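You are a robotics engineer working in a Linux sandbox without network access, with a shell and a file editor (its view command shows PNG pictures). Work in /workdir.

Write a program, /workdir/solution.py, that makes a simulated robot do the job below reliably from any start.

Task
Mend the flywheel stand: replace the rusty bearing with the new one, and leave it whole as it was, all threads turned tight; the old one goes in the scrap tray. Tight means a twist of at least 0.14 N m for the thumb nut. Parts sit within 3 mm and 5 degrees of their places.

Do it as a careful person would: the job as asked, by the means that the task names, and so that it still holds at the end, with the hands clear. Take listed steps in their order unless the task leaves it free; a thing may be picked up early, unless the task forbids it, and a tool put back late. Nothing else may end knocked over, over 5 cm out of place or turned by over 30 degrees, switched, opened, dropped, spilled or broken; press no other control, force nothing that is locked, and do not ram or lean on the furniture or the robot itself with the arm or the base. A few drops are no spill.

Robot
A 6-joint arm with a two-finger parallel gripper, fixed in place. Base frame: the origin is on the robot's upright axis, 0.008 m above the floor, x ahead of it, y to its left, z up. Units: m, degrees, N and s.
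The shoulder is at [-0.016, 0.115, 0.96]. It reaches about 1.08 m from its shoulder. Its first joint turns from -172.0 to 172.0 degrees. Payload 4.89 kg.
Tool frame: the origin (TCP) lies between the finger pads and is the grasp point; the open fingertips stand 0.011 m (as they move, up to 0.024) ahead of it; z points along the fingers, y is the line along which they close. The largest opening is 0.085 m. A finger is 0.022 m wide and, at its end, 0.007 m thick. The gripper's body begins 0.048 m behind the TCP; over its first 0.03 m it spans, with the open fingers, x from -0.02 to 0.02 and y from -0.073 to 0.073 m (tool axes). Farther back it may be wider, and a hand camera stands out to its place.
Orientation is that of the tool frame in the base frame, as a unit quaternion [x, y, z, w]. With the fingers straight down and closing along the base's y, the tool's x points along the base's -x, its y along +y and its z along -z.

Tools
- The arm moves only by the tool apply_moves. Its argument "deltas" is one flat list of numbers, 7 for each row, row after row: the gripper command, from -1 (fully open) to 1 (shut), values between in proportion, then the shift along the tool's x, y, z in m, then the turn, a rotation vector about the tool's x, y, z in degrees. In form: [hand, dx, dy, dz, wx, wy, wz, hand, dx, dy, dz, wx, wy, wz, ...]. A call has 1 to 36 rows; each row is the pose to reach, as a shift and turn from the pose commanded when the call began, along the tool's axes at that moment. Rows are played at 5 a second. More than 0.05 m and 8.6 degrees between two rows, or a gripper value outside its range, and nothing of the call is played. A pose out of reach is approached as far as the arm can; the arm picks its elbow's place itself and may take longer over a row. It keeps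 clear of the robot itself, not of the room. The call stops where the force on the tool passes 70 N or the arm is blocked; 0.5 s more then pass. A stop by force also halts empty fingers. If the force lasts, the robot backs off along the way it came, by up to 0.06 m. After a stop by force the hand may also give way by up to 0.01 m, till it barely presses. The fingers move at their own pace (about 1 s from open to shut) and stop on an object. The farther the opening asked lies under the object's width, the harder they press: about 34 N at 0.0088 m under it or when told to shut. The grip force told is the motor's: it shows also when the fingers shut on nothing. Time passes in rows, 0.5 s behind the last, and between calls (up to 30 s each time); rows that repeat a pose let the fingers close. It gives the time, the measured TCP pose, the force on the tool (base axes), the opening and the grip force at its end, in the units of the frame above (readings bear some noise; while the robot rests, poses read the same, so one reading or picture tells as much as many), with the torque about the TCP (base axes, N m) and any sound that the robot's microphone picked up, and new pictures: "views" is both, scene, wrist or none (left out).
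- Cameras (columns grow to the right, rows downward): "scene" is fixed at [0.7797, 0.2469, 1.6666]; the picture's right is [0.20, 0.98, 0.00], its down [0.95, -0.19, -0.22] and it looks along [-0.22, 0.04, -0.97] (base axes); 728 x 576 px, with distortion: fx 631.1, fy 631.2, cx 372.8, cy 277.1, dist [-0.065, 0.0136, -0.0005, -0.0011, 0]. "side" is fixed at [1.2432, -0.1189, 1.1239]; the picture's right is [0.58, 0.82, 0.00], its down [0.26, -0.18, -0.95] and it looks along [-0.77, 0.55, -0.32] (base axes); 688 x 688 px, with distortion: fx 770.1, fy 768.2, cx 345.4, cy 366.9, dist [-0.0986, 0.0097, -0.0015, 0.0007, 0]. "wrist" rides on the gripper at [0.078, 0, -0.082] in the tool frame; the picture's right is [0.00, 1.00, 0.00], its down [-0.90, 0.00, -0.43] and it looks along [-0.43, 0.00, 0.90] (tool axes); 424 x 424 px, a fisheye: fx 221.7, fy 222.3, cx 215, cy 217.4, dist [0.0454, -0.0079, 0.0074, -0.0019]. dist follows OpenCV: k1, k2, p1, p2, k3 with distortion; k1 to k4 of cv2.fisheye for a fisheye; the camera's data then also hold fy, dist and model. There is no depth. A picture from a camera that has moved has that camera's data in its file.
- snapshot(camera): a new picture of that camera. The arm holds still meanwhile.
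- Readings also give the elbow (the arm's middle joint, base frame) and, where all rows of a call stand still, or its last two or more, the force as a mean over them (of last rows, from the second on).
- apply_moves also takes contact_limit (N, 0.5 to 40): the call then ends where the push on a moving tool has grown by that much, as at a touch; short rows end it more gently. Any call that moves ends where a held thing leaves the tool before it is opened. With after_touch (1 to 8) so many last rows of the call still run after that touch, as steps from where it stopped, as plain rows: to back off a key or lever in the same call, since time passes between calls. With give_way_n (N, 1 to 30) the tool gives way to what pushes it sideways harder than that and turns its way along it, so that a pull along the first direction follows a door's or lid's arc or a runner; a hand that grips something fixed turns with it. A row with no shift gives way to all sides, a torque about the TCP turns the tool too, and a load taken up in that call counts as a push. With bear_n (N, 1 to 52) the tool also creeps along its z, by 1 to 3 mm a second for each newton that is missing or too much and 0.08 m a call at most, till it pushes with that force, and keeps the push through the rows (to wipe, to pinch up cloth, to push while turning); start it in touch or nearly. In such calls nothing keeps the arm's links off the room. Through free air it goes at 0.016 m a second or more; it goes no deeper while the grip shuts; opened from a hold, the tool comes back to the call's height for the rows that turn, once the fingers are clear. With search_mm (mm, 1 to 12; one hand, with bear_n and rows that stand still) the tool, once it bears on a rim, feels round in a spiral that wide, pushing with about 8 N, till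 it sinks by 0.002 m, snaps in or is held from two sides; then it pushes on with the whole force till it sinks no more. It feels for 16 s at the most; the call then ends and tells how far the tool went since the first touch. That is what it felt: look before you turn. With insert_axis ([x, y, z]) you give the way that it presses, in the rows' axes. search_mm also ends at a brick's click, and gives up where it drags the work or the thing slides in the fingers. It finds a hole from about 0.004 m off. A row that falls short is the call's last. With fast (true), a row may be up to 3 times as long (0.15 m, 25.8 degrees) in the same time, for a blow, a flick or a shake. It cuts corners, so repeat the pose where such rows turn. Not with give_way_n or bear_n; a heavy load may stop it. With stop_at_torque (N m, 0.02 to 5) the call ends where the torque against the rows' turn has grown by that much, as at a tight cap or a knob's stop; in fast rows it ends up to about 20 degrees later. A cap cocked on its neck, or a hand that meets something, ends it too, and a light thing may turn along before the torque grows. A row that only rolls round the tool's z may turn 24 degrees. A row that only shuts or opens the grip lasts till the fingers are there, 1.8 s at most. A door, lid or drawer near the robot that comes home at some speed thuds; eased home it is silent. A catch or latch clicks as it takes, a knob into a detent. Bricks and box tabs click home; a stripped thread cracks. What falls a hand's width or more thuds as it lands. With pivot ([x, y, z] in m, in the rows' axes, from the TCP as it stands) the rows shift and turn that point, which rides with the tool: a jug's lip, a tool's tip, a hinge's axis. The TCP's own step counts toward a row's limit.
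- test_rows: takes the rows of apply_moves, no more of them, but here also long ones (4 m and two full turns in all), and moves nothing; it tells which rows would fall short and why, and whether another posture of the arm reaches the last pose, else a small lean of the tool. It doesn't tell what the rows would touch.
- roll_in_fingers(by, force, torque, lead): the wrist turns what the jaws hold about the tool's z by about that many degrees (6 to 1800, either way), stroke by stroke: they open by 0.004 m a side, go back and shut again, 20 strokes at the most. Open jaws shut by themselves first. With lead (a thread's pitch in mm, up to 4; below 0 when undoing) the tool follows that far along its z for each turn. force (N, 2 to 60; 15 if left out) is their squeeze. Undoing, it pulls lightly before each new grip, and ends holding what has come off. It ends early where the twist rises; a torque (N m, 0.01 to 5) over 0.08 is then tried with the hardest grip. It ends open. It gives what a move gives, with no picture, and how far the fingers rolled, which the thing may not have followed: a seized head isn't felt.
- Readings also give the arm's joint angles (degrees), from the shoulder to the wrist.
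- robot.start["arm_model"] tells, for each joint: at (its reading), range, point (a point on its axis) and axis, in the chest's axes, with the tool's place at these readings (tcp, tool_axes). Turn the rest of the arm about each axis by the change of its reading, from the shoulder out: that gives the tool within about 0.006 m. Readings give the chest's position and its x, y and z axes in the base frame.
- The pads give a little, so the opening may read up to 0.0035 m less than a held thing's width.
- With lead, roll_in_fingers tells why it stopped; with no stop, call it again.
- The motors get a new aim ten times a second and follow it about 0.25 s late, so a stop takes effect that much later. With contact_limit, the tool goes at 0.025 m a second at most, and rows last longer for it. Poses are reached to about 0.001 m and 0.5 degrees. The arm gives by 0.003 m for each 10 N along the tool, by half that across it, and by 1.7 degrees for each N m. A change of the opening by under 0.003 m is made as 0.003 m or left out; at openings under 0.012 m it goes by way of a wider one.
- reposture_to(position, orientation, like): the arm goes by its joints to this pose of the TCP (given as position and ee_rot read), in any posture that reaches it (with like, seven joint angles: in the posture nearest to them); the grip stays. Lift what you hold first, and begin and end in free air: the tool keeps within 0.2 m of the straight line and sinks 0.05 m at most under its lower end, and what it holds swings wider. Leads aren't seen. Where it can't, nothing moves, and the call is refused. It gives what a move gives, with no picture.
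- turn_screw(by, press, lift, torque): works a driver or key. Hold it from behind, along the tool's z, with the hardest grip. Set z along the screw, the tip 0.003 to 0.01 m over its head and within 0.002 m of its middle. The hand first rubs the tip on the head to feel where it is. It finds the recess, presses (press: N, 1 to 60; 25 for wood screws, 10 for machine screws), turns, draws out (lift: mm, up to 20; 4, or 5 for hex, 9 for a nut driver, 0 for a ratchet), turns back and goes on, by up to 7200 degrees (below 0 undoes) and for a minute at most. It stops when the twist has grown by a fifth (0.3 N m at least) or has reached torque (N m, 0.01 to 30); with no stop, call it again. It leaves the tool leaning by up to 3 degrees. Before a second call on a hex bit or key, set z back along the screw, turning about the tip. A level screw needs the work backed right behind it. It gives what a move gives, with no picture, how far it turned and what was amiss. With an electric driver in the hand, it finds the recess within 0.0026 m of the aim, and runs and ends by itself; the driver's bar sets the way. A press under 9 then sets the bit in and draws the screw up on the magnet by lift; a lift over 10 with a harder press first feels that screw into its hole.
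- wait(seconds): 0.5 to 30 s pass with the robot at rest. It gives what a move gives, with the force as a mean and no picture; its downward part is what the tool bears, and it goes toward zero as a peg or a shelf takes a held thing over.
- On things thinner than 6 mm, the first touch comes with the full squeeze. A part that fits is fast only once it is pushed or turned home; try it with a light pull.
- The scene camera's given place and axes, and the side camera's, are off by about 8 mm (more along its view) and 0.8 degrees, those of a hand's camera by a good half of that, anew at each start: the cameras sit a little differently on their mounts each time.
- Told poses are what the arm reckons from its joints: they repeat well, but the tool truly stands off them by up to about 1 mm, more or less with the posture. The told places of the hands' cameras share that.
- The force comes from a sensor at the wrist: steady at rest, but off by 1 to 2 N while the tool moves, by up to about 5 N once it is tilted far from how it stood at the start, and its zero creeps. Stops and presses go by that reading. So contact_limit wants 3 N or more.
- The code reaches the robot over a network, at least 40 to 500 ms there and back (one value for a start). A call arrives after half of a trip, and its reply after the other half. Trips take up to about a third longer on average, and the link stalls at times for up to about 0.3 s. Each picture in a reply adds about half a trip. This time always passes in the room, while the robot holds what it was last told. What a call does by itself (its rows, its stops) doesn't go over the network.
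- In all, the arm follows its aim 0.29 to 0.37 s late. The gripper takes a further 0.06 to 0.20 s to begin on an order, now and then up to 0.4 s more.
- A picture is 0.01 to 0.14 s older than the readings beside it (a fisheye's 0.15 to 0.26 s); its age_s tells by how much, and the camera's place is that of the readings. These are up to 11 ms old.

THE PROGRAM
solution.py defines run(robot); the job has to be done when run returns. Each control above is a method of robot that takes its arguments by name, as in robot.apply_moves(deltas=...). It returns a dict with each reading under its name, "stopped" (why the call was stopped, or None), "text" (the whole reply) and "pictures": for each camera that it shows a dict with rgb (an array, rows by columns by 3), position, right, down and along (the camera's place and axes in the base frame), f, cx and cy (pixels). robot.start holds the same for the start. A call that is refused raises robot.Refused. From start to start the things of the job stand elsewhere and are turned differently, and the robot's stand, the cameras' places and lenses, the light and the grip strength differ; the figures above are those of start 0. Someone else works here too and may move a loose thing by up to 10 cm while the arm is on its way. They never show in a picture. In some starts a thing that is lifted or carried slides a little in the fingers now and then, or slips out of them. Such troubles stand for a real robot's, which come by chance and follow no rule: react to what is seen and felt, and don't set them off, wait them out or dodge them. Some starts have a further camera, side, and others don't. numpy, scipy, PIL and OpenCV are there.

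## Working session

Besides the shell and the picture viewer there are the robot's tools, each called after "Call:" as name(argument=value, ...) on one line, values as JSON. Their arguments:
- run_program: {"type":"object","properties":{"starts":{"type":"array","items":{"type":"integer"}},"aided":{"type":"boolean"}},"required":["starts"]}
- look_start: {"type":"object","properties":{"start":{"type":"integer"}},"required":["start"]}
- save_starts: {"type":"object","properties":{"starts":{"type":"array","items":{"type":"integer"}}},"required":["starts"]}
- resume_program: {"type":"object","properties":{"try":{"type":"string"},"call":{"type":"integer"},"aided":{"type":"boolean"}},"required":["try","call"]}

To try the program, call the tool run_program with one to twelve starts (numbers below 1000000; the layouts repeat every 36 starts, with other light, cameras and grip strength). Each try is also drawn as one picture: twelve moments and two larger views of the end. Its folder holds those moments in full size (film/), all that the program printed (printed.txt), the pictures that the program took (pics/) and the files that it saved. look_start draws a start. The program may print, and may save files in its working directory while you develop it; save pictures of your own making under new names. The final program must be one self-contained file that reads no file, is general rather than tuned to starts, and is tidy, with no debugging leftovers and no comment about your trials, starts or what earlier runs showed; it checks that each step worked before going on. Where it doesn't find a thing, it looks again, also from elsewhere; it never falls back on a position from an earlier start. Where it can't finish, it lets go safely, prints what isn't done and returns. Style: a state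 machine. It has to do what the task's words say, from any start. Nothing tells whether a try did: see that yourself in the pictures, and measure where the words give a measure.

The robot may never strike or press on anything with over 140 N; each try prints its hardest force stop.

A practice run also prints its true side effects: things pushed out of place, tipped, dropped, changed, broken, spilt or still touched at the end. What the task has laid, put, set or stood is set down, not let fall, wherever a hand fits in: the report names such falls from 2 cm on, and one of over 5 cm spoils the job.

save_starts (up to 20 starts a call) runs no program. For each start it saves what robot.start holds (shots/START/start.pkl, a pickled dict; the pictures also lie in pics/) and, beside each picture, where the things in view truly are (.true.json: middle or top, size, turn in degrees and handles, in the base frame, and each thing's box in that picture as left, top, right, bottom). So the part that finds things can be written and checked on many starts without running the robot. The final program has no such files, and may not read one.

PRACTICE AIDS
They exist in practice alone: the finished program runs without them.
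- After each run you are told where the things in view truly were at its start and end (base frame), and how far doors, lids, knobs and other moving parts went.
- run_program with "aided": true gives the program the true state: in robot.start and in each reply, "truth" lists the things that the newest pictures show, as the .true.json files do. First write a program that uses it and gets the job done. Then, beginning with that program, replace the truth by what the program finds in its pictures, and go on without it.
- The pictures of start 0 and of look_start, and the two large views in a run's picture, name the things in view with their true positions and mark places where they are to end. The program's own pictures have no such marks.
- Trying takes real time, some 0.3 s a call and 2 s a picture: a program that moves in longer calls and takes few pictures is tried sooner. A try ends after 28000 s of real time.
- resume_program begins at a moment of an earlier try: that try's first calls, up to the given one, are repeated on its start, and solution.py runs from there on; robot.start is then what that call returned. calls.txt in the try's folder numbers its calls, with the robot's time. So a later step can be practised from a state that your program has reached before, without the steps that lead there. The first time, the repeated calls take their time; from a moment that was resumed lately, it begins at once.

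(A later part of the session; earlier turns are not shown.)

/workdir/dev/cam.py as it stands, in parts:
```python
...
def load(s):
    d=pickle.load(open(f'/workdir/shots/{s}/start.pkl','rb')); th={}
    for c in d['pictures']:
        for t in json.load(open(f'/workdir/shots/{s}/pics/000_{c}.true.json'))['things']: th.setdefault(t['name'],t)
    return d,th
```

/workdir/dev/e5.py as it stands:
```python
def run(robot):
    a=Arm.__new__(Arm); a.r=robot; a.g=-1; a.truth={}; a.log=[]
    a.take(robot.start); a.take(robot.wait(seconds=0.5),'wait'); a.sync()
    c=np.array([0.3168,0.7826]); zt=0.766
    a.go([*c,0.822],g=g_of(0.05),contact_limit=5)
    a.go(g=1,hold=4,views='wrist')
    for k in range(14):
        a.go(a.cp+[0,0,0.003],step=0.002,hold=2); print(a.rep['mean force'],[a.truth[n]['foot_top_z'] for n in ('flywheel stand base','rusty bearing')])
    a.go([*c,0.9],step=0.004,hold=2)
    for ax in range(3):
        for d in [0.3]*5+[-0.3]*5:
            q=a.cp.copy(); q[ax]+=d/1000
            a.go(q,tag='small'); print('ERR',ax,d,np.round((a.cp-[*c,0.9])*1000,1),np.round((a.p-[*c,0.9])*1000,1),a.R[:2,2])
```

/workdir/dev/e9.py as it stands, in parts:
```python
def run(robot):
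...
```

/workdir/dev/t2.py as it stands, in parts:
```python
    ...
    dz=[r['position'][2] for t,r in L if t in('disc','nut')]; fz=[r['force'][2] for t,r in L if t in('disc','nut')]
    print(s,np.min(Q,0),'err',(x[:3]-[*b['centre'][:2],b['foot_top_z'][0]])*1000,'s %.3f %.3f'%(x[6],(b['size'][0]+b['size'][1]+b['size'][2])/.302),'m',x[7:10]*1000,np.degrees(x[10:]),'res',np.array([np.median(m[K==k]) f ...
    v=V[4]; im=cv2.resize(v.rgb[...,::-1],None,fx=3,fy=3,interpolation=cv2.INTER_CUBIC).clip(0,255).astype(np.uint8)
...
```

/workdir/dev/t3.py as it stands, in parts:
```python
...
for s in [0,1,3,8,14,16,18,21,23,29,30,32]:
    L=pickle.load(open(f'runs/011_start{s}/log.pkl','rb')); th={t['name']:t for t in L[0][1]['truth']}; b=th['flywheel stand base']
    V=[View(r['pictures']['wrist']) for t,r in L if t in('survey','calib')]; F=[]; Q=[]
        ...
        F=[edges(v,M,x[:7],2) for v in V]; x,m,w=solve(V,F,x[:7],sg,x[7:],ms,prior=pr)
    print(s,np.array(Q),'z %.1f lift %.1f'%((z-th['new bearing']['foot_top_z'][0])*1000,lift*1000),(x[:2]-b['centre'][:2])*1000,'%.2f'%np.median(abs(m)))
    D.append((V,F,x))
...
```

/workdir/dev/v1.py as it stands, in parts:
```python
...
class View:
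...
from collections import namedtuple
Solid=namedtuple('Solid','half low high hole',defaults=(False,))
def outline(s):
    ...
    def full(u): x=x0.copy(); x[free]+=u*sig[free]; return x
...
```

View /workdir/v/a.jpg

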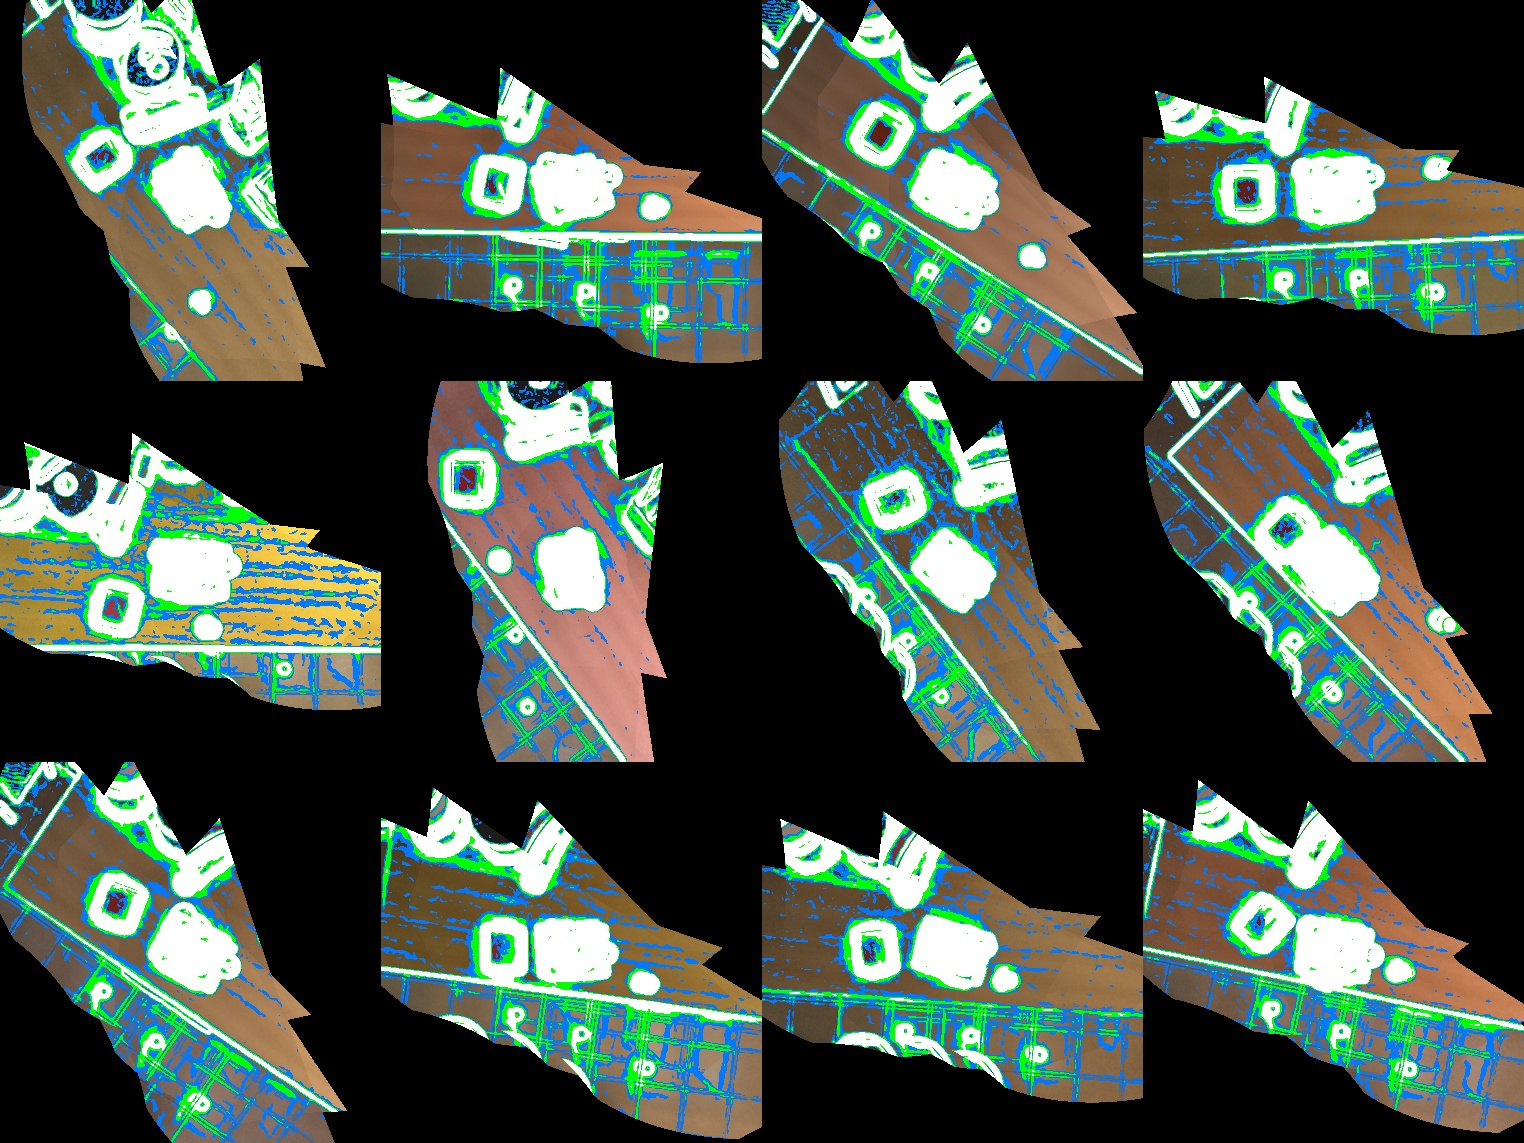

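```bash
cd /workdir && cat > src/1_head.py <<'EOF'
"""Mend the flywheel stand: swap its rusty bearing for the new one.

A state machine (class Job) takes off the thumb nut and the flywheel, parks both on the desk, pulls
the rusty bearing and lays it in the scrap tray, presses the new one home, puts the flywheel back
and tightens the nut. Things are found by their outlines, heights are felt, and every state checks
its own result. Lengths are in metres, angles in degrees, forces in newtons.
"""
from collections import Counter, namedtuple

import cv2
import numpy as np
from scipy.optimize import least_squares
from scipy.spatial.transform import Rotation

# ---------------------------------------------------------------------------------------------
# Shapes, at nominal size. Their common scale and all their places are measured in each run.
# ---------------------------------------------------------------------------------------------

# An upright cylinder (half = radius) or box (half = half sides). With low == high: a mere rim.
Solid = namedtuple("Solid", "half low high")

# width: where it is gripped; tips: height of the fingertips over its foot when gripped;
# seat: height of its foot over the desk when in place; rest: the same when just set on the spindle.
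Part = namedtuple("Part", "name solids width height tips seat rest")

PLATE = Solid((0.0598, 0.0498), 0.005, 0.0166)
PLATE_TOP = 0.018
DISC_TOP = 0.042
SPINDLE_TOP = 0.082
SHAFT_WIDTH = 0.012
THREAD_PITCH_MM = 1.25
TRAY = Solid((0.0445, 0.0395), 0.002, 0.018)
TRAY_FLOOR = 0.004

RACES = (Solid(0.016, 0.0005, 0.0098), Solid(0.013, 0.01, 0.01), Solid(0.0088, 0.01, 0.01),
         Solid(0.006, 0.01, 0.01))
OLD = Part("rusty bearing", RACES, 0.032, 0.010, 0.002, 0.032, 0.066)
NEW = Part("new bearing", RACES, 0.032, 0.010, 0.002, 0.032, 0.066)
WHEEL = Part("flywheel", (Solid(0.0417, 0.004, 0.0075), Solid(0.021, 0.009, 0.034),
                          Solid(0.007, 0.034, 0.034)), 0.042, 0.034, 0.012, 0.034, 0.034)
NUT = Part("thumb nut", (Solid(0.015, 0.006, 0.0155), Solid(0.0045, 0.016, 0.016)),
           0.030, 0.016, 0.004, 0.069, 0.076)


class Setback(Exception):
    """A step did not work out; the state machine decides what to try next."""


class Dropped(Setback):
    """The part that was in the fingers has left them."""


def pose_of(position, yaw=0.0, pitch=0.0, roll=0.0, scale=1.0):
    """A pose is the array [x, y, z of the foot, yaw, pitch, roll, scale]."""
    return np.array([*position, yaw, pitch, roll, scale], float)


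def turn_of(angles):
    return Rotation.from_euler("ZYX", angles, degrees=True)


def place(pose, points):
    return pose[:3] + turn_of(pose[3:6]).apply(np.asarray(points) * pose[6])


def heading(angle):
    return np.stack([np.cos(np.radians(angle)), np.sin(np.radians(angle))], -1)


def bearing_of(vector):
    return np.degrees(np.arctan2(vector[1], vector[0]))


def wrapped(angle, period=360):
    return (angle + period / 2) % period - period / 2


def apart(a, b):
    """Distance seen from above."""
    return np.linalg.norm(np.asarray(a)[..., :2] - np.asarray(b)[..., :2], axis=-1)


def raised(solids, height):
    return tuple(Solid(s.half, s.low + height, s.high + height) for s in solids)


def outline(solid):
    """Points round a solid, seen from above, and their outward normals."""
    if np.isscalar(solid.half):
        normals = heading(np.linspace(0, 360, int(np.clip(solid.half * 2400, 16, 64)), False))
        return normals * solid.half, normals
    normals = np.repeat([[1.0, 0], [0, 1], [-1, 0], [0, -1]], 16, 0)
    along = np.tile(np.linspace(-0.82, 0.82, 16), 4)[:, None]
    return (normals + along * normals[:, ::-1]) * solid.half, normals


def at_height(points, z):
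    return np.concatenate([points, np.full((*points.shape[:-1], 1), z)], -1)


def grid_round(centre, half, cell):
    steps = np.arange(-half, half + cell / 2, cell)
    return np.stack(np.meshgrid(centre[0] + steps, centre[1] + steps), -1)


EOF
sed -i 's/def bearing_of/def angle_of/' src/1_head.py
cat > src/2_vision.py <<'EOF'
# ---------------------------------------------------------------------------------------------
# Seeing
# ---------------------------------------------------------------------------------------------

LIGHT, RED, BLUE = range(3)
CHANNELS = np.array([[0.33, 0.33, 0.33], [0.8, -0.8, 0], [-0.55, 0, 0.55]], np.float32)
MOUNT_PLAY = np.array([0.006, 0.006, 0.008, 0.6, 0.6, 0.6])


class View:
    """A picture with its camera. `mount` is the camera's shift and turn from its told place."""

    def __init__(self, picture, mount=np.zeros(6)):
        self.picture = picture
        self.rgb = np.asarray(picture["rgb"], np.float32)
        self.open = np.zeros(self.rgb.shape[:2], np.uint8)
        self.open[3:-3, 3:-3] = 1
        self.fisheye = picture.get("model") == "fisheye"
        if self.fisheye:
            rows, columns = np.indices(self.open.shape)
            off_centre = np.hypot(columns - picture["cx"], rows - picture["cy"])
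            self.open[off_centre > 1.03 * picture["f"]] = 0
        self.remount(mount)

    def remount(self, mount):
        axes = np.array([self.picture[key] for key in ("right", "down", "along")], float)
        self.origin = np.asarray(self.picture["position"], float) + mount[:3] @ axes
        self.axes = Rotation.from_rotvec(mount[3:], degrees=True).as_matrix() @ axes

    def project(self, points):
        x, y, z = np.moveaxis((np.asarray(points) - self.origin) @ self.axes.T, -1, 0)
        lens = self.picture
        k = lens.get("dist", np.zeros(5))
        if self.fisheye:
            r = np.hypot(x, y) + 1e-12
            t = np.arctan2(r, z)
            gain = t * np.polyval([k[3], k[2], k[1], k[0], 1], t * t) / r
            u, v = x * gain, y * gain
        else:
            a, b = np.clip(np.array([x, y]) / np.maximum(z, 1e-6), -1.2, 1.2)
            r = a * a + b * b
            gain = np.polyval([k[4], k[1], k[0], 1], r)
            u = a * gain + 2 * k[2] * a * b + k[3] * (r + 2 * a * a)
            v = b * gain + 2 * k[3] * a * b + k[2] * (r + 2 * b * b)
        return np.stack([lens["f"] * u + lens["cx"], lens.get("fy", lens["f"]) * v + lens["cy"]], -1)

    def aim(self, z):
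        """Where the middle of the picture meets the height z."""
        return self.origin + self.axes[2] * (z - self.origin[2]) / min(self.axes[2, 2], -0.3)

    def sample(self, pixels):
        return cv2.remap(self.rgb, pixels.astype(np.float32), None, cv2.INTER_LINEAR,
                         borderMode=cv2.BORDER_REPLICATE)

    def shows(self, pixels):
        return cv2.remap(self.open, pixels.astype(np.float32), None, cv2.INTER_NEAREST) > 0

    def hide(self, points):
        """Disregard what lies behind the convex body through these points."""
        cv2.fillConvexPoly(self.open, cv2.convexHull(np.rint(self.project(points)).astype(np.int32)), 0)

    def tints(self, points):
        """Logarithmic LIGHT, RED and BLUE at a sheet of points, and which of them are in sight."""
        pixels = self.project(points)
        return np.log(self.sample(pixels) + 12) @ CHANNELS.T, self.shows(pixels)

    def ring_tints(self, pose, radius, height, count=72):
        ring = at_height(heading(np.arange(count) * 360 / count) * radius, height)
        tints, seen = self.tints(place(pose, ring)[None])
        return tints[0], seen[0]


def slopes(image, blur):
    image = cv2.GaussianBlur(image, (0, 0), blur)
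    return cv2.Sobel(image, -1, 1, 0) / 8, cv2.Sobel(image, -1, 0, 1) / 8


def peaks(score, least, count):
    """Indices of the highest local maxima of a score map."""
    tops = np.argwhere((score >= cv2.dilate(score, np.ones((15, 15), np.uint8))) & (score > least))
    return [tuple(top) for top in tops[np.argsort(-score[tuple(tops.T)])][:count]]


def box_guesses(view, solid, channel, near, half, scale):
    """Poses at which a box, standing at the height of `near`, stands out in a colour channel."""
    cell = 0.002
    grid = grid_round(near, half, cell)
    tints, seen = view.tints(at_height(grid, near[2] + solid.high * scale))
    dx, dy = slopes(np.ascontiguousarray(tints[..., channel]), 1.5)
    strength = np.sqrt(dx * dx + dy * dy + 0.02 ** 2)
    points, normals = (values[::2] for values in outline(solid))
    pad = int(np.hypot(*solid.half) * scale / cell) + 2
    yaws = np.arange(0, 180, 6)
    scores = np.zeros((len(yaws), *seen.shape), np.float32)
    for score, yaw in zip(scores, yaws):
        spin = turn_of([yaw, 0, 0]).as_matrix()[:2, :2].astype(np.float32)
        for side, (nx, ny) in zip(np.split(points @ spin.T, 4), normals[::8] @ spin.T):
            falling = np.clip(-(dx * float(nx) + dy * float(ny)) / strength, 0, 1) ** 3
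            falling = np.pad(np.where(seen, falling, 0.25), pad)
            for column, row in np.rint(side * scale / cell).astype(int) + pad:
                score += falling[row:row + len(seen), column:column + len(seen)] / len(points)
    return [pose_of([*grid[top], near[2]], yaws[scores[:, top[0], top[1]].argmax()], scale=scale)
            for top in peaks(scores.max(0), 0.45, 3)]


def round_guesses(view, solids, near, half, scale):
    """Poses at which the rims of a round part, standing at the height of `near`, meet edges."""
    cell = 0.001
    grid = grid_round(near, half, cell)
    score = 0
    for solid in solids:
        tints, seen = view.tints(at_height(grid, near[2] + solid.high * scale))
        dx, dy = slopes(tints, 0.8)
        weight = seen / ((dx * dx + dy * dy).sum(-1) + 0.02 ** 2)
        radius = solid.half * scale / cell
        x, y = np.moveaxis(grid_round((0, 0), int(radius) + 3, 1), -1, 0)
        ring = np.clip(1.5 - abs(np.hypot(x, y) - radius), 0, 1)
        ring = ring * np.exp(2j * np.arctan2(y, x)) / ring.sum() / len(solids)
        score = (score + cv2.filter2D((dx * dx - dy * dy).sum(-1) * weight, -1, ring.real)
                 + cv2.filter2D(2 * (dx * dy).sum(-1) * weight, -1, ring.imag))
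    return [pose_of([*grid[top], near[2]], scale=scale) for top in peaks(score, 0.35, 5)]


Edges = namedtuple("Edges", "points pixels normals weights share")
Fit = namedtuple("Fit", "pose quality mount")


def silhouette(view, solids, pose):
    """The points of a model that make edges in a view, and the directions of those edges."""
    eye = turn_of(pose[3:6]).inv().apply(view.origin - pose[:3]) / pose[6]
    found = []
    for solid in solids:
        points, normals = outline(solid)
        z = np.where(((eye[:2] - points) * normals).sum(1) > 0, solid.low, solid.high)
        free = np.ones(len(z), bool)
        for other in solids:
            if other.high > max(solid.high, other.low) and np.isscalar(other.half):
                for level in np.linspace(other.low, other.high, 5):
                    way = (level - z) / (eye[2] - z)
                    passing = points + way[:, None] * (eye[:2] - points)
                    free &= np.linalg.norm(passing, axis=1) > other.half + 0.0015
        found.append(np.c_[points, z, -normals[:, 1], normals[:, 0], 0 * z][free])
    return np.hsplit(np.vstack(found), 2)


def find_edges(view, solids, pose, reach):
    """For each silhouette point in sight, the clearest edge within `reach` pixels across it."""
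    points, tangents = silhouette(view, solids, pose)
    pixels = view.project(place(pose, points))
    along = view.project(place(pose, points + 1e-4 * tangents)) - pixels
    along /= np.linalg.norm(along, axis=1, keepdims=True)
    normals = along[:, ::-1] * [1, -1]
    steps = np.arange(-reach - 1.5, reach + 1.6, 0.25)
    line = pixels[:, None] + steps[:, None] * normals[:, None]
    profile = sum(view.sample(line + k * along[:, None]) for k in (-1, 0, 1)) / 3 @ CHANNELS.T
    slope = cv2.GaussianBlur(np.linalg.norm(profile[:, 8:] - profile[:, :-8], axis=-1), (7, 1), 1.5)
    before, here, after, steps = slope[:, :-2], slope[:, 1:-1], slope[:, 2:], steps[5:-5]
    crest = here * (here >= before) * (here >= after)
    best = np.arange(len(points)), (crest * np.exp(-0.5 * (steps / reach) ** 2)).argmax(1)
    between = (before - after)[best] / ((before - 2 * here + after)[best] - 1e-9)
    offsets = steps[best[1]] + 0.125 * np.clip(between, -1, 1)
    seen = view.shows(pixels[None])[0]
    weights = seen * np.clip(crest[best] / (3 + 0.12 * profile[..., LIGHT].mean(1)), 0, 1)
    return Edges(points, pixels + offsets[:, None] * normals, normals, weights, seen.mean())


def fit(views, solids, guess, play, reaches=(5, 3, 2), mount=None, edges=None):
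    """Lay a model on the edges of the views.

    `play` says how far each entry of the guessed pose may be off (shifts along the guess's own
    heading). With `mount`, the camera's mount is fitted as well; `edges` replaces the first search.
    The quality is the share of the visible outline that lies on an edge, in the worst view.
    """
    play = np.r_[play, MOUNT_PLAY * (mount is not None)]
    start = np.r_[guess, np.zeros(6) if mount is None else mount]
    spread = np.diag(play)[:, play > 0]
    spread[:3] = turn_of([guess[3], 0, 0]).as_matrix() @ spread[:3]

    def misses(change):
        state = start + spread @ change
        if mount is not None:
            for view in views:
                view.remount(state[7:])
        return [((view.project(place(state, e.points)) - e.pixels) * e.normals).sum(1)
                for view, e in zip(views, edges)]

    def costs(change, soft):
        miss = np.concatenate(misses(change))
        softened = np.sign(miss) * soft * np.sqrt(np.log1p((miss / soft) ** 2))
        return np.r_[np.concatenate([e.weights for e in edges]) * softened, change]

    change = np.zeros(spread.shape[1])
    for count, reach in enumerate(reaches):
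        if count or edges is None:
            edges = [find_edges(view, solids, start + spread @ change, reach) for view in views]
        change = least_squares(costs, change, args=(reach / 4,), max_nfev=30).x
    quality = min(np.mean((abs(miss) < 0.9) * e.weights) / max(e.share, 0.25)
                  for miss, e in zip(misses(change), edges))
    state = start + spread @ change
    return Fit(state[:7], quality, state[7:])


def box_contrast(view, solid, pose, channel):
    """How much more of a colour there is just inside a box's outline than outside it."""
    points, normals = outline(solid)
    sheet = [place(pose, at_height(points + normals * step, solid.high)) for step in (-0.005, 0.016)]
    tints, seen = view.tints(np.array(sheet))
    rise = (tints[0] - tints[1])[seen.all(0), channel]
    return np.median(rise) if len(rise) > 10 else 0.0


def spot_box(view, solids, channel, guesses, height_play=0.0):
    """The best of the guessed poses of a coloured box (the first solid), refined; or None."""
    play = [0.01, 0.01, height_play, 10, 0, 0, 0.04 * (height_play > 0 or channel == RED)]
    fits = [fit([view], solids, guess + [0, 0, 0, spin, 0, 0, 0], play, (9, 5, 3, 2))
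            for guess in guesses for spin in (0, 90)]
    fits = [f for f in fits if f.quality > 0.55 and box_contrast(view, solids[0], f.pose, channel) > 0.12]
    return max(fits, key=lambda f: f.quality).pose if fits else None


def looks_like(part, view, pose):
    """Whether the colours at a pose are those of the part."""
    def tint(radius, height=part.height):
        return np.median(view.ring_tints(pose, radius, height)[0], axis=0)

    if part is WHEEL:
        return tint(0.014)[BLUE] < -0.3
    seal, race = tint(0.011), (tint(0.0145) + tint(0.0074)) / 2
    if part is NEW:
        return seal[RED] - race[RED] > 0.08
    if part is OLD:
        return seal[RED] - race[RED] < 0.04 and race[RED] > 0.17
    return seal[RED] < 0.2 and seal[LIGHT] < tint(0.026, 0)[LIGHT]


def spot_part(view, part, guesses):
    """The best of the guessed poses of a round part, refined; or None."""
    fits = [fit([view], part.solids, guess, [0.004, 0.004, 0.004, 0, 3, 3, 0], (3, 2, 1.5))
            for guess in guesses]
    fits = [f for f in fits if f.quality > 0.5 and looks_like(part, view, f.pose)]
    return max(fits, key=lambda f: f.quality).pose if fits else None


def mark_angle(view, wheel):
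    """Direction of the dark index mark on the flywheel's disc, or None if it is out of sight."""
    rings = [view.ring_tints(wheel, radius, 0.008, 360)[0] for radius in (0.03, 0.033, 0.036)]
    rings = np.array(rings)[..., BLUE]
    rise = np.median(rings - np.maximum(np.roll(rings, 8, 1), np.roll(rings, -8, 1)), axis=0)
    around = rise.argmax() + np.arange(-5, 6)
    weights = np.maximum(rise[around % 360], 0)
    return wheel[3] + np.average(around, weights=weights) if rise.max() > 0.1 else None


class DeskMap:
    """Where the desk is bare: seen, free of edges, and on this side of its front edge."""

    CELL = 0.002

    def __init__(self, views, stand):
        self.grid = grid_round(stand, 0.42, self.CELL)
        self.taken = np.zeros(self.grid.shape[:2], bool)
        count, total = 0, 0
        for view in views:
            tints, seen = view.tints(at_height(self.grid, stand[2]))
            seen = cv2.erode(seen.astype(np.uint8), np.ones((9, 9), np.uint8)) > 0
            slope = np.stack(slopes(tints, 1.5), -1) * seen[..., None, None]
            self.taken |= np.linalg.norm(slope, axis=(-1, -2)) > 0.028
            count, total = count + seen, total + slope
        self.taken |= count == 0
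        self.inland = self.front_edge(total / np.maximum(count, 1)[..., None, None], stand)

    def front_edge(self, slope, stand):
        """Each cell's distance behind the longest straight edge between the stand and the robot."""
        best = -1.0, None
        for normal in heading(angle_of(-stand[:2]) + np.arange(-80, 80, 0.75)):
            across = np.linalg.norm(slope @ normal, axis=-1)
            along = np.linalg.norm(slope @ (normal[::-1] * [1, -1]), axis=-1)
            distance = (self.grid - stand[:2]) @ normal
            ahead = (distance > 0.035) & (across > 2.5 * along)
            votes = np.bincount((distance[ahead] / self.CELL).astype(int),
                                np.clip(across[ahead] - 0.011, 0, 0.02), minlength=3)
            votes = np.convolve(votes, np.ones(3), "same")
            if votes.max() > best[0]:
                best = votes.max(), votes.argmax() * self.CELL - distance
        return best[1]

    def clearance(self, things, spared=None):
        """Each cell's distance from whatever was seen there or from `things` (solid, pose)."""
        taken = self.taken.copy()
        if spared is not None:
            taken &= apart(self.grid, spared[0]) > spared[1]
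        for solid, pose in things:
            own = (self.grid - pose[:2]) @ turn_of([pose[3], 0, 0]).as_matrix()[:2, :2] / pose[6]
            taken |= (np.linalg.norm(own, axis=-1) < solid.half if np.isscalar(solid.half)
                      else (abs(own) < solid.half).all(-1))
        return cv2.distanceTransform((~taken).astype(np.uint8), cv2.DIST_L2, 5) * self.CELL

    def cell(self, point):
        index = np.rint((point[:2] - self.grid[0, 0]) / self.CELL).astype(int)
        return tuple(np.clip(index, 0, len(self.grid) - 1)[::-1])


EOF
cat > src/3_arm.py <<'EOF'
# ---------------------------------------------------------------------------------------------
# Moving. The hand's frame is the tool's, turned over: z points back up the fingers, and the
# angles (0, 0, 0) mean fingers straight down, closing along the base's y.
# ---------------------------------------------------------------------------------------------

TURN_OVER = Rotation.from_euler("y", 180, degrees=True)
SHOULDER = np.array([0.06, 0.0, 0.96])  # on the axis of the first joint
ARM_LENGTH, WRIST_AHEAD, WRIST_ASIDE, TOOL_LENGTH = 0.8165, 0.0997, 0.134, 0.2422
WIDE_OPEN = 0.085
CAMERA_OUT = 0.078


def tip_reach(opening):
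    """How far the fingertips stand ahead of the TCP."""
    return np.interp(opening, [0, 0.018, 0.03, 0.042, 0.05, 0.06, 0.07, 0.085],
                     [0.0238, 0.0242, 0.0235, 0.0223, 0.0211, 0.0188, 0.0162, 0.011])


def reach(z, lean=0.0):
    """How far from the shoulder's axis the TCP gets at height z, the fingers leaning outward."""
    cos, sin = heading(lean)
    rise = z + TOOL_LENGTH * cos - WRIST_AHEAD * sin - SHOULDER[2]
    ahead = np.sqrt(ARM_LENGTH ** 2 - rise ** 2) + WRIST_AHEAD * cos + TOOL_LENGTH * sin
    return np.hypot(ahead, WRIST_ASIDE) - 0.003


def within_reach(point, lean=0.0):
    share = min(1.0, reach(point[2], lean) / apart(point, SHOULDER))
    return np.r_[SHOULDER[:2] + (point[:2] - SHOULDER[:2]) * share, point[2]]


def arm_yaw(point):
    """The hand's yaw over a point with the last joint at zero; the camera then faces the robot."""
    aside = np.degrees(np.arcsin(min(1.0, WRIST_ASIDE / apart(point, SHOULDER))))
    return angle_of(point[:2] - SHOULDER[:2]) - aside


class Arm:
    """Moves in base coordinates, and keeps the latest readings."""

    def __init__(self, robot):
        self.robot = robot
        self.opening = WIDE_OPEN
        self.held_width = None
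        self.mount = np.zeros(6)
        self.read(robot.start)

    def read(self, reply):
        self.position = np.array(reply["position"], float)
        self.turn = Rotation.from_quat(reply["ee_rot"]) * TURN_OVER
        self.angles = self.turn.as_euler("ZYX", degrees=True)
        wound = reply["joint angles"][0] - reply["joint angles"][-1]
        self.angles[0] = wound + wrapped(self.angles[0] - wound)
        self.force = np.array(reply.get("mean force", reply["force"]), float)
        self.twist = reply["torque"][2]
        self.width = reply["gripper_width"]
        if self.held_width is not None and self.width < self.held_width - 0.005:
            self.held_width = None
            raise Dropped("a part slipped out of the fingers")
        return reply

    def play(self, poses, **options):
        """Play one row for each (position, angles)."""
        back = (self.turn * TURN_OVER).inv()
        grip = np.clip(1 - 2 * self.opening / WIDE_OPEN, -1, 1)
        rows = [[grip, *back.apply(position - self.position),
                 *(back * turn_of(angles) * TURN_OVER).as_rotvec(degrees=True)]
                for position, angles in poses]
        deltas = [round(float(value), 6) for value in np.ravel(rows)]
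        return self.read(self.robot.apply_moves(deltas=deltas, **options))

    def glide(self, position, angles=None, step=0.035, spin=7.5, **options):
        """Go straight to a pose. Returns why the move was stopped, if it was."""
        angles = self.angles if angles is None else np.asarray(angles, float)
        for _ in range(8):
            shift, swing = position - self.position, angles - self.angles
            count = int(max(np.linalg.norm(shift) / step, np.abs(swing).sum() / spin)) + 1
            now = min(count, 20 if np.abs(swing).sum() > 150 else 36)
            stopped = self.play([(self.position + shift * k / count, self.angles + swing * k / count)
                                 for k in range(1, now + 1)], **options)["stopped"]
            if stopped or now == count:
                return stopped
        return "the arm does not get there"

    def move(self, position, angles=None, **options):
        """Go through free air."""
        stopped = self.glide(position, angles, **options)
        if stopped:
            raise Setback(f"a move was stopped ({stopped})")

    def settle(self, position, angles):
        """Go to a pose and take out what the joints' friction leaves of the error."""
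        for _ in range(3):
            self.move(position, angles, step=0.012)
            if apart(self.position, position) < 0.0004:
                break

    def touch(self, position, angles=None, force=4.0, step=0.002):
        """Creep towards a pose; tells whether something was met."""
        return self.glide(position, angles, step, contact_limit=force) is not None

    def rise(self, z, step=0.012):
        if self.position[2] < z - 0.002:
            self.move(within_reach(np.r_[self.position[:2], z], self.lean()), step=step)

    def lean(self):
        """How far the fingers point away from the robot."""
        outward = heading(angle_of(self.position - SHOULDER))
        return np.degrees(np.arcsin(self.turn.apply([0, 0, -1])[:2] @ outward))

    def pause(self, rows=2, **options):
        return self.play([(self.position, self.angles)] * rows, **options)

    def open(self, opening):
        self.held_width = None
        rows = 3 + int(abs(opening - self.width) / 0.015)
        self.opening = opening
        self.pause(rows)

    def grasp(self, width):
        """Shut with the full force on something that should be this wide."""
        self.opening = max(width - 0.012, 0)
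        self.pause(6)
        if abs(self.width - width) > 0.003:
            felt = self.width
            self.open(width + 0.012)
            raise Setback(f"the fingers met {felt * 1000:.0f} mm instead of {width * 1000:.0f} mm")
        self.held_width = self.width

    def look(self):
        """A picture from the resting hand, with the gripper masked out."""
        view = View(self.pause(views="wrist")["pictures"]["wrist"], self.mount)
        tip, inner = -tip_reach(self.width), self.width / 2
        blocks = [((-0.04, 0.04), (-0.075, 0.075), (0.046, 0.07))]
        for side in (-1, 1):
            blocks.append(((-0.012, 0.012), (side * inner, side * (inner + 0.009)), (tip, tip + 0.04)))
            blocks.append(((-0.02, 0.02), (side * inner, side * 0.075), (tip + 0.036, 0.06)))
        for block in blocks:
            corners = np.stack(np.meshgrid(*(np.linspace(*span, 4) for span in block)), -1)
            view.hide(self.position + self.turn.apply(corners.reshape(-1, 3)))
        return view


EOF
cat > dev/t5.py <<'EOF'
import pickle,time
exec(open('src/1_head.py').read()+open('src/2_vision.py').read()+open('src/3_arm.py').read())
np.set_printoptions(precision=3,suppress=True,linewidth=170)
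class Fake:
    def __init__(s,r): s.start=r
    def apply_moves(s,**k): return s.start
def look(r,m):
    a=Arm(Fake(r)); a.mount=m; return a.look()
ims=[]
for s,(pics,x) in zip([0,1,3,8,14,16,18,21,23,29,30,32],pickle.load(open('dev/cal.pkl','rb'))):
    L=pickle.load(open(f'runs/011_start{s}/log.pkl','rb')); th={t['name']:t for t in L[0][1]['truth']}
    m=np.r_[x[7:10],np.degrees(x[10:])]; V=[look(r,m) for t,r in L if t in('survey','calib')]; st=pose_of(x[:3],np.degrees(x[5]),scale=x[6])
    t0=time.time(); D=DeskMap(V[:3],st); t1=time.time()
    tr=spot_box(V[1],[TRAY],RED,box_guesses(V[1],TRAY,RED,V[1].aim(st[2]),0.25,st[6])); t2=time.time()
    nb=[spot_part(v,NEW,round_guesses(v,RACES,v.aim(st[2]),0.25,st[6])) for v in (V[0],V[2],V[3])]; t3=time.time()
    print(s,'t',np.diff([t0,t1,t2,t3]),'tray',tr is not None and ((tr[:2]-th['scrap']['top'][:2]),round(tr[6]/st[6],2)),[b is not None and ((b[:3]-th['new bearing']['centre']+[0,0,.005])*1000).round(1) for b in nb])
    im=V[0].sample(V[0].project(at_height(D.grid,st[2]))); im[D.taken]*=0.4; im[D.inland<0,2]+=70; far=apart(D.grid,SHOULDER)>reach(st[2]+0.135)-0.002; im[far,0]+=60
    things=[(PLATE,st)]
    for p in (WHEEL,NUT):
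        r=p.solids[0].half; room=np.minimum(D.clearance(things),D.inland)-r; sc=np.minimum(room,0.045)-0.08*apart(D.grid,st)-far; i=np.unravel_index(sc.argmax(),sc.shape)
        things.append((p.solids[0],pose_of([*D.grid[i],0]))); cv2.circle(im,(int(i[1]),int(i[0])),int(r/0.002),(0,255,0)); print('   room %.3f'%room[i],end='')
    print(); ims.append(im[::-1,:,::-1].clip(0,255).astype(np.uint8))
v=V[0]; im=v.rgb.copy(); im[v.open==0,1]+=50; ims[-1]=cv2.resize(im[...,::-1].clip(0,255).astype(np.uint8),ims[0].shape[:2])
cv2.imwrite('v/a.jpg',np.vstack([np.hstack(ims[i:i+4]) for i in range(0,12,4)]))
EOF
python dev/t5.py
```

```text
0 t [4.058 0.133 0.57 ] tray (array([-0.002, -0.002]), np.float64(0.94)) [False, array([-0.1, -0.5, -2.9]), False]
   room 0.043   room 0.045
1 t [3.656 0.126 0.745] tray (array([0.001, 0.003]), np.float64(0.94)) [array([-0.6, -0.5, -0.1]), array([-0.4, -0.7,  0.6]), array([-0.4, -0.5,  0.3])]
   room 0.045   room 0.015
3 t [3.696 0.115 0.68 ] tray (array([0.   , 0.002]), np.float64(0.97)) [array([-0.2, -0. , -0.2]), array([-0.2, -0.1,  0.8]), False]
   room 0.038   room 0.045
8 t [3.897 0.135 0.738] tray (array([-0.001, -0.   ]), np.float64(0.98)) [array([1.2, 1.1, 0.2]), array([-0. , -0.3,  0.6]), False]
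   room 0.037   room 0.045
14 t [3.953 0.132 0.689] tray (array([-0.   ,  0.001]), np.float64(0.93)) [array([ 0. ,  0.6, -0.3]), array([-0.2, -0. ,  0.6]), array([-0.2, -0. , -0.2])]
   room 0.046   room 0.041
16 t [3.832 0.115 0.729] tray (array([-0.001,  0.002]), np.float64(1.03)) [array([-0.1,  0.6,  1.2]), False, False]
   room 0.045   room 0.045
18 t [3.688 0.139 0.615] tray (array([-0.007,  0.   ]), np.float64(0.93)) [False, array([-0.9,  0.3, -1. ]), array([ 0.3,  0.1, -1.8])]
   room 0.046   room 0.044
21 t [3.34  0.107 0.638] tray (array([0., 0.]), np.float64(0.94)) [array([ 1.5, -0.3, -0.6]), array([ 1.6,  0.2, -0.4]), False]
   room 0.045   room 0.045
23 t [3.407 0.103 0.659] tray (array([-0.   ,  0.002]), np.float64(0.93)) [array([-1.6, -1.2,  1.8]), False, array([ 0.2,  0.2, -1.1])]
   room 0.033   room 0.045
29 t [3.217 0.131 0.664] tray (array([ 0.001, -0.002]), np.float64(0.93)) [array([ 0.5, -0.3, -0.3]), array([ 0.6, -0.6, -0.9]), array([ 0.3, -0.9,  0.2])]
   room 0.045   room 0.045
30 t [3.25  0.114 0.672] tray (array([-0.001, -0.002]), np.float64(0.9)) [array([ 1. , -0.6, -0.2]), array([ 1.4, -1.4,  1.9]), array([ 0.9, -0.5,  0.7])]
   room 0.045   room 0.043
32 t [3.275 0.114 0.662] tray (array([-0.   ,  0.002]), np.float64(0.92)) [array([ 0.1,  0.2, -0.1]), array([-0.7,  0.3,  1.2]), array([-0.9,  0.6,  1. ])]
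   room 0.045   room 0.031
```

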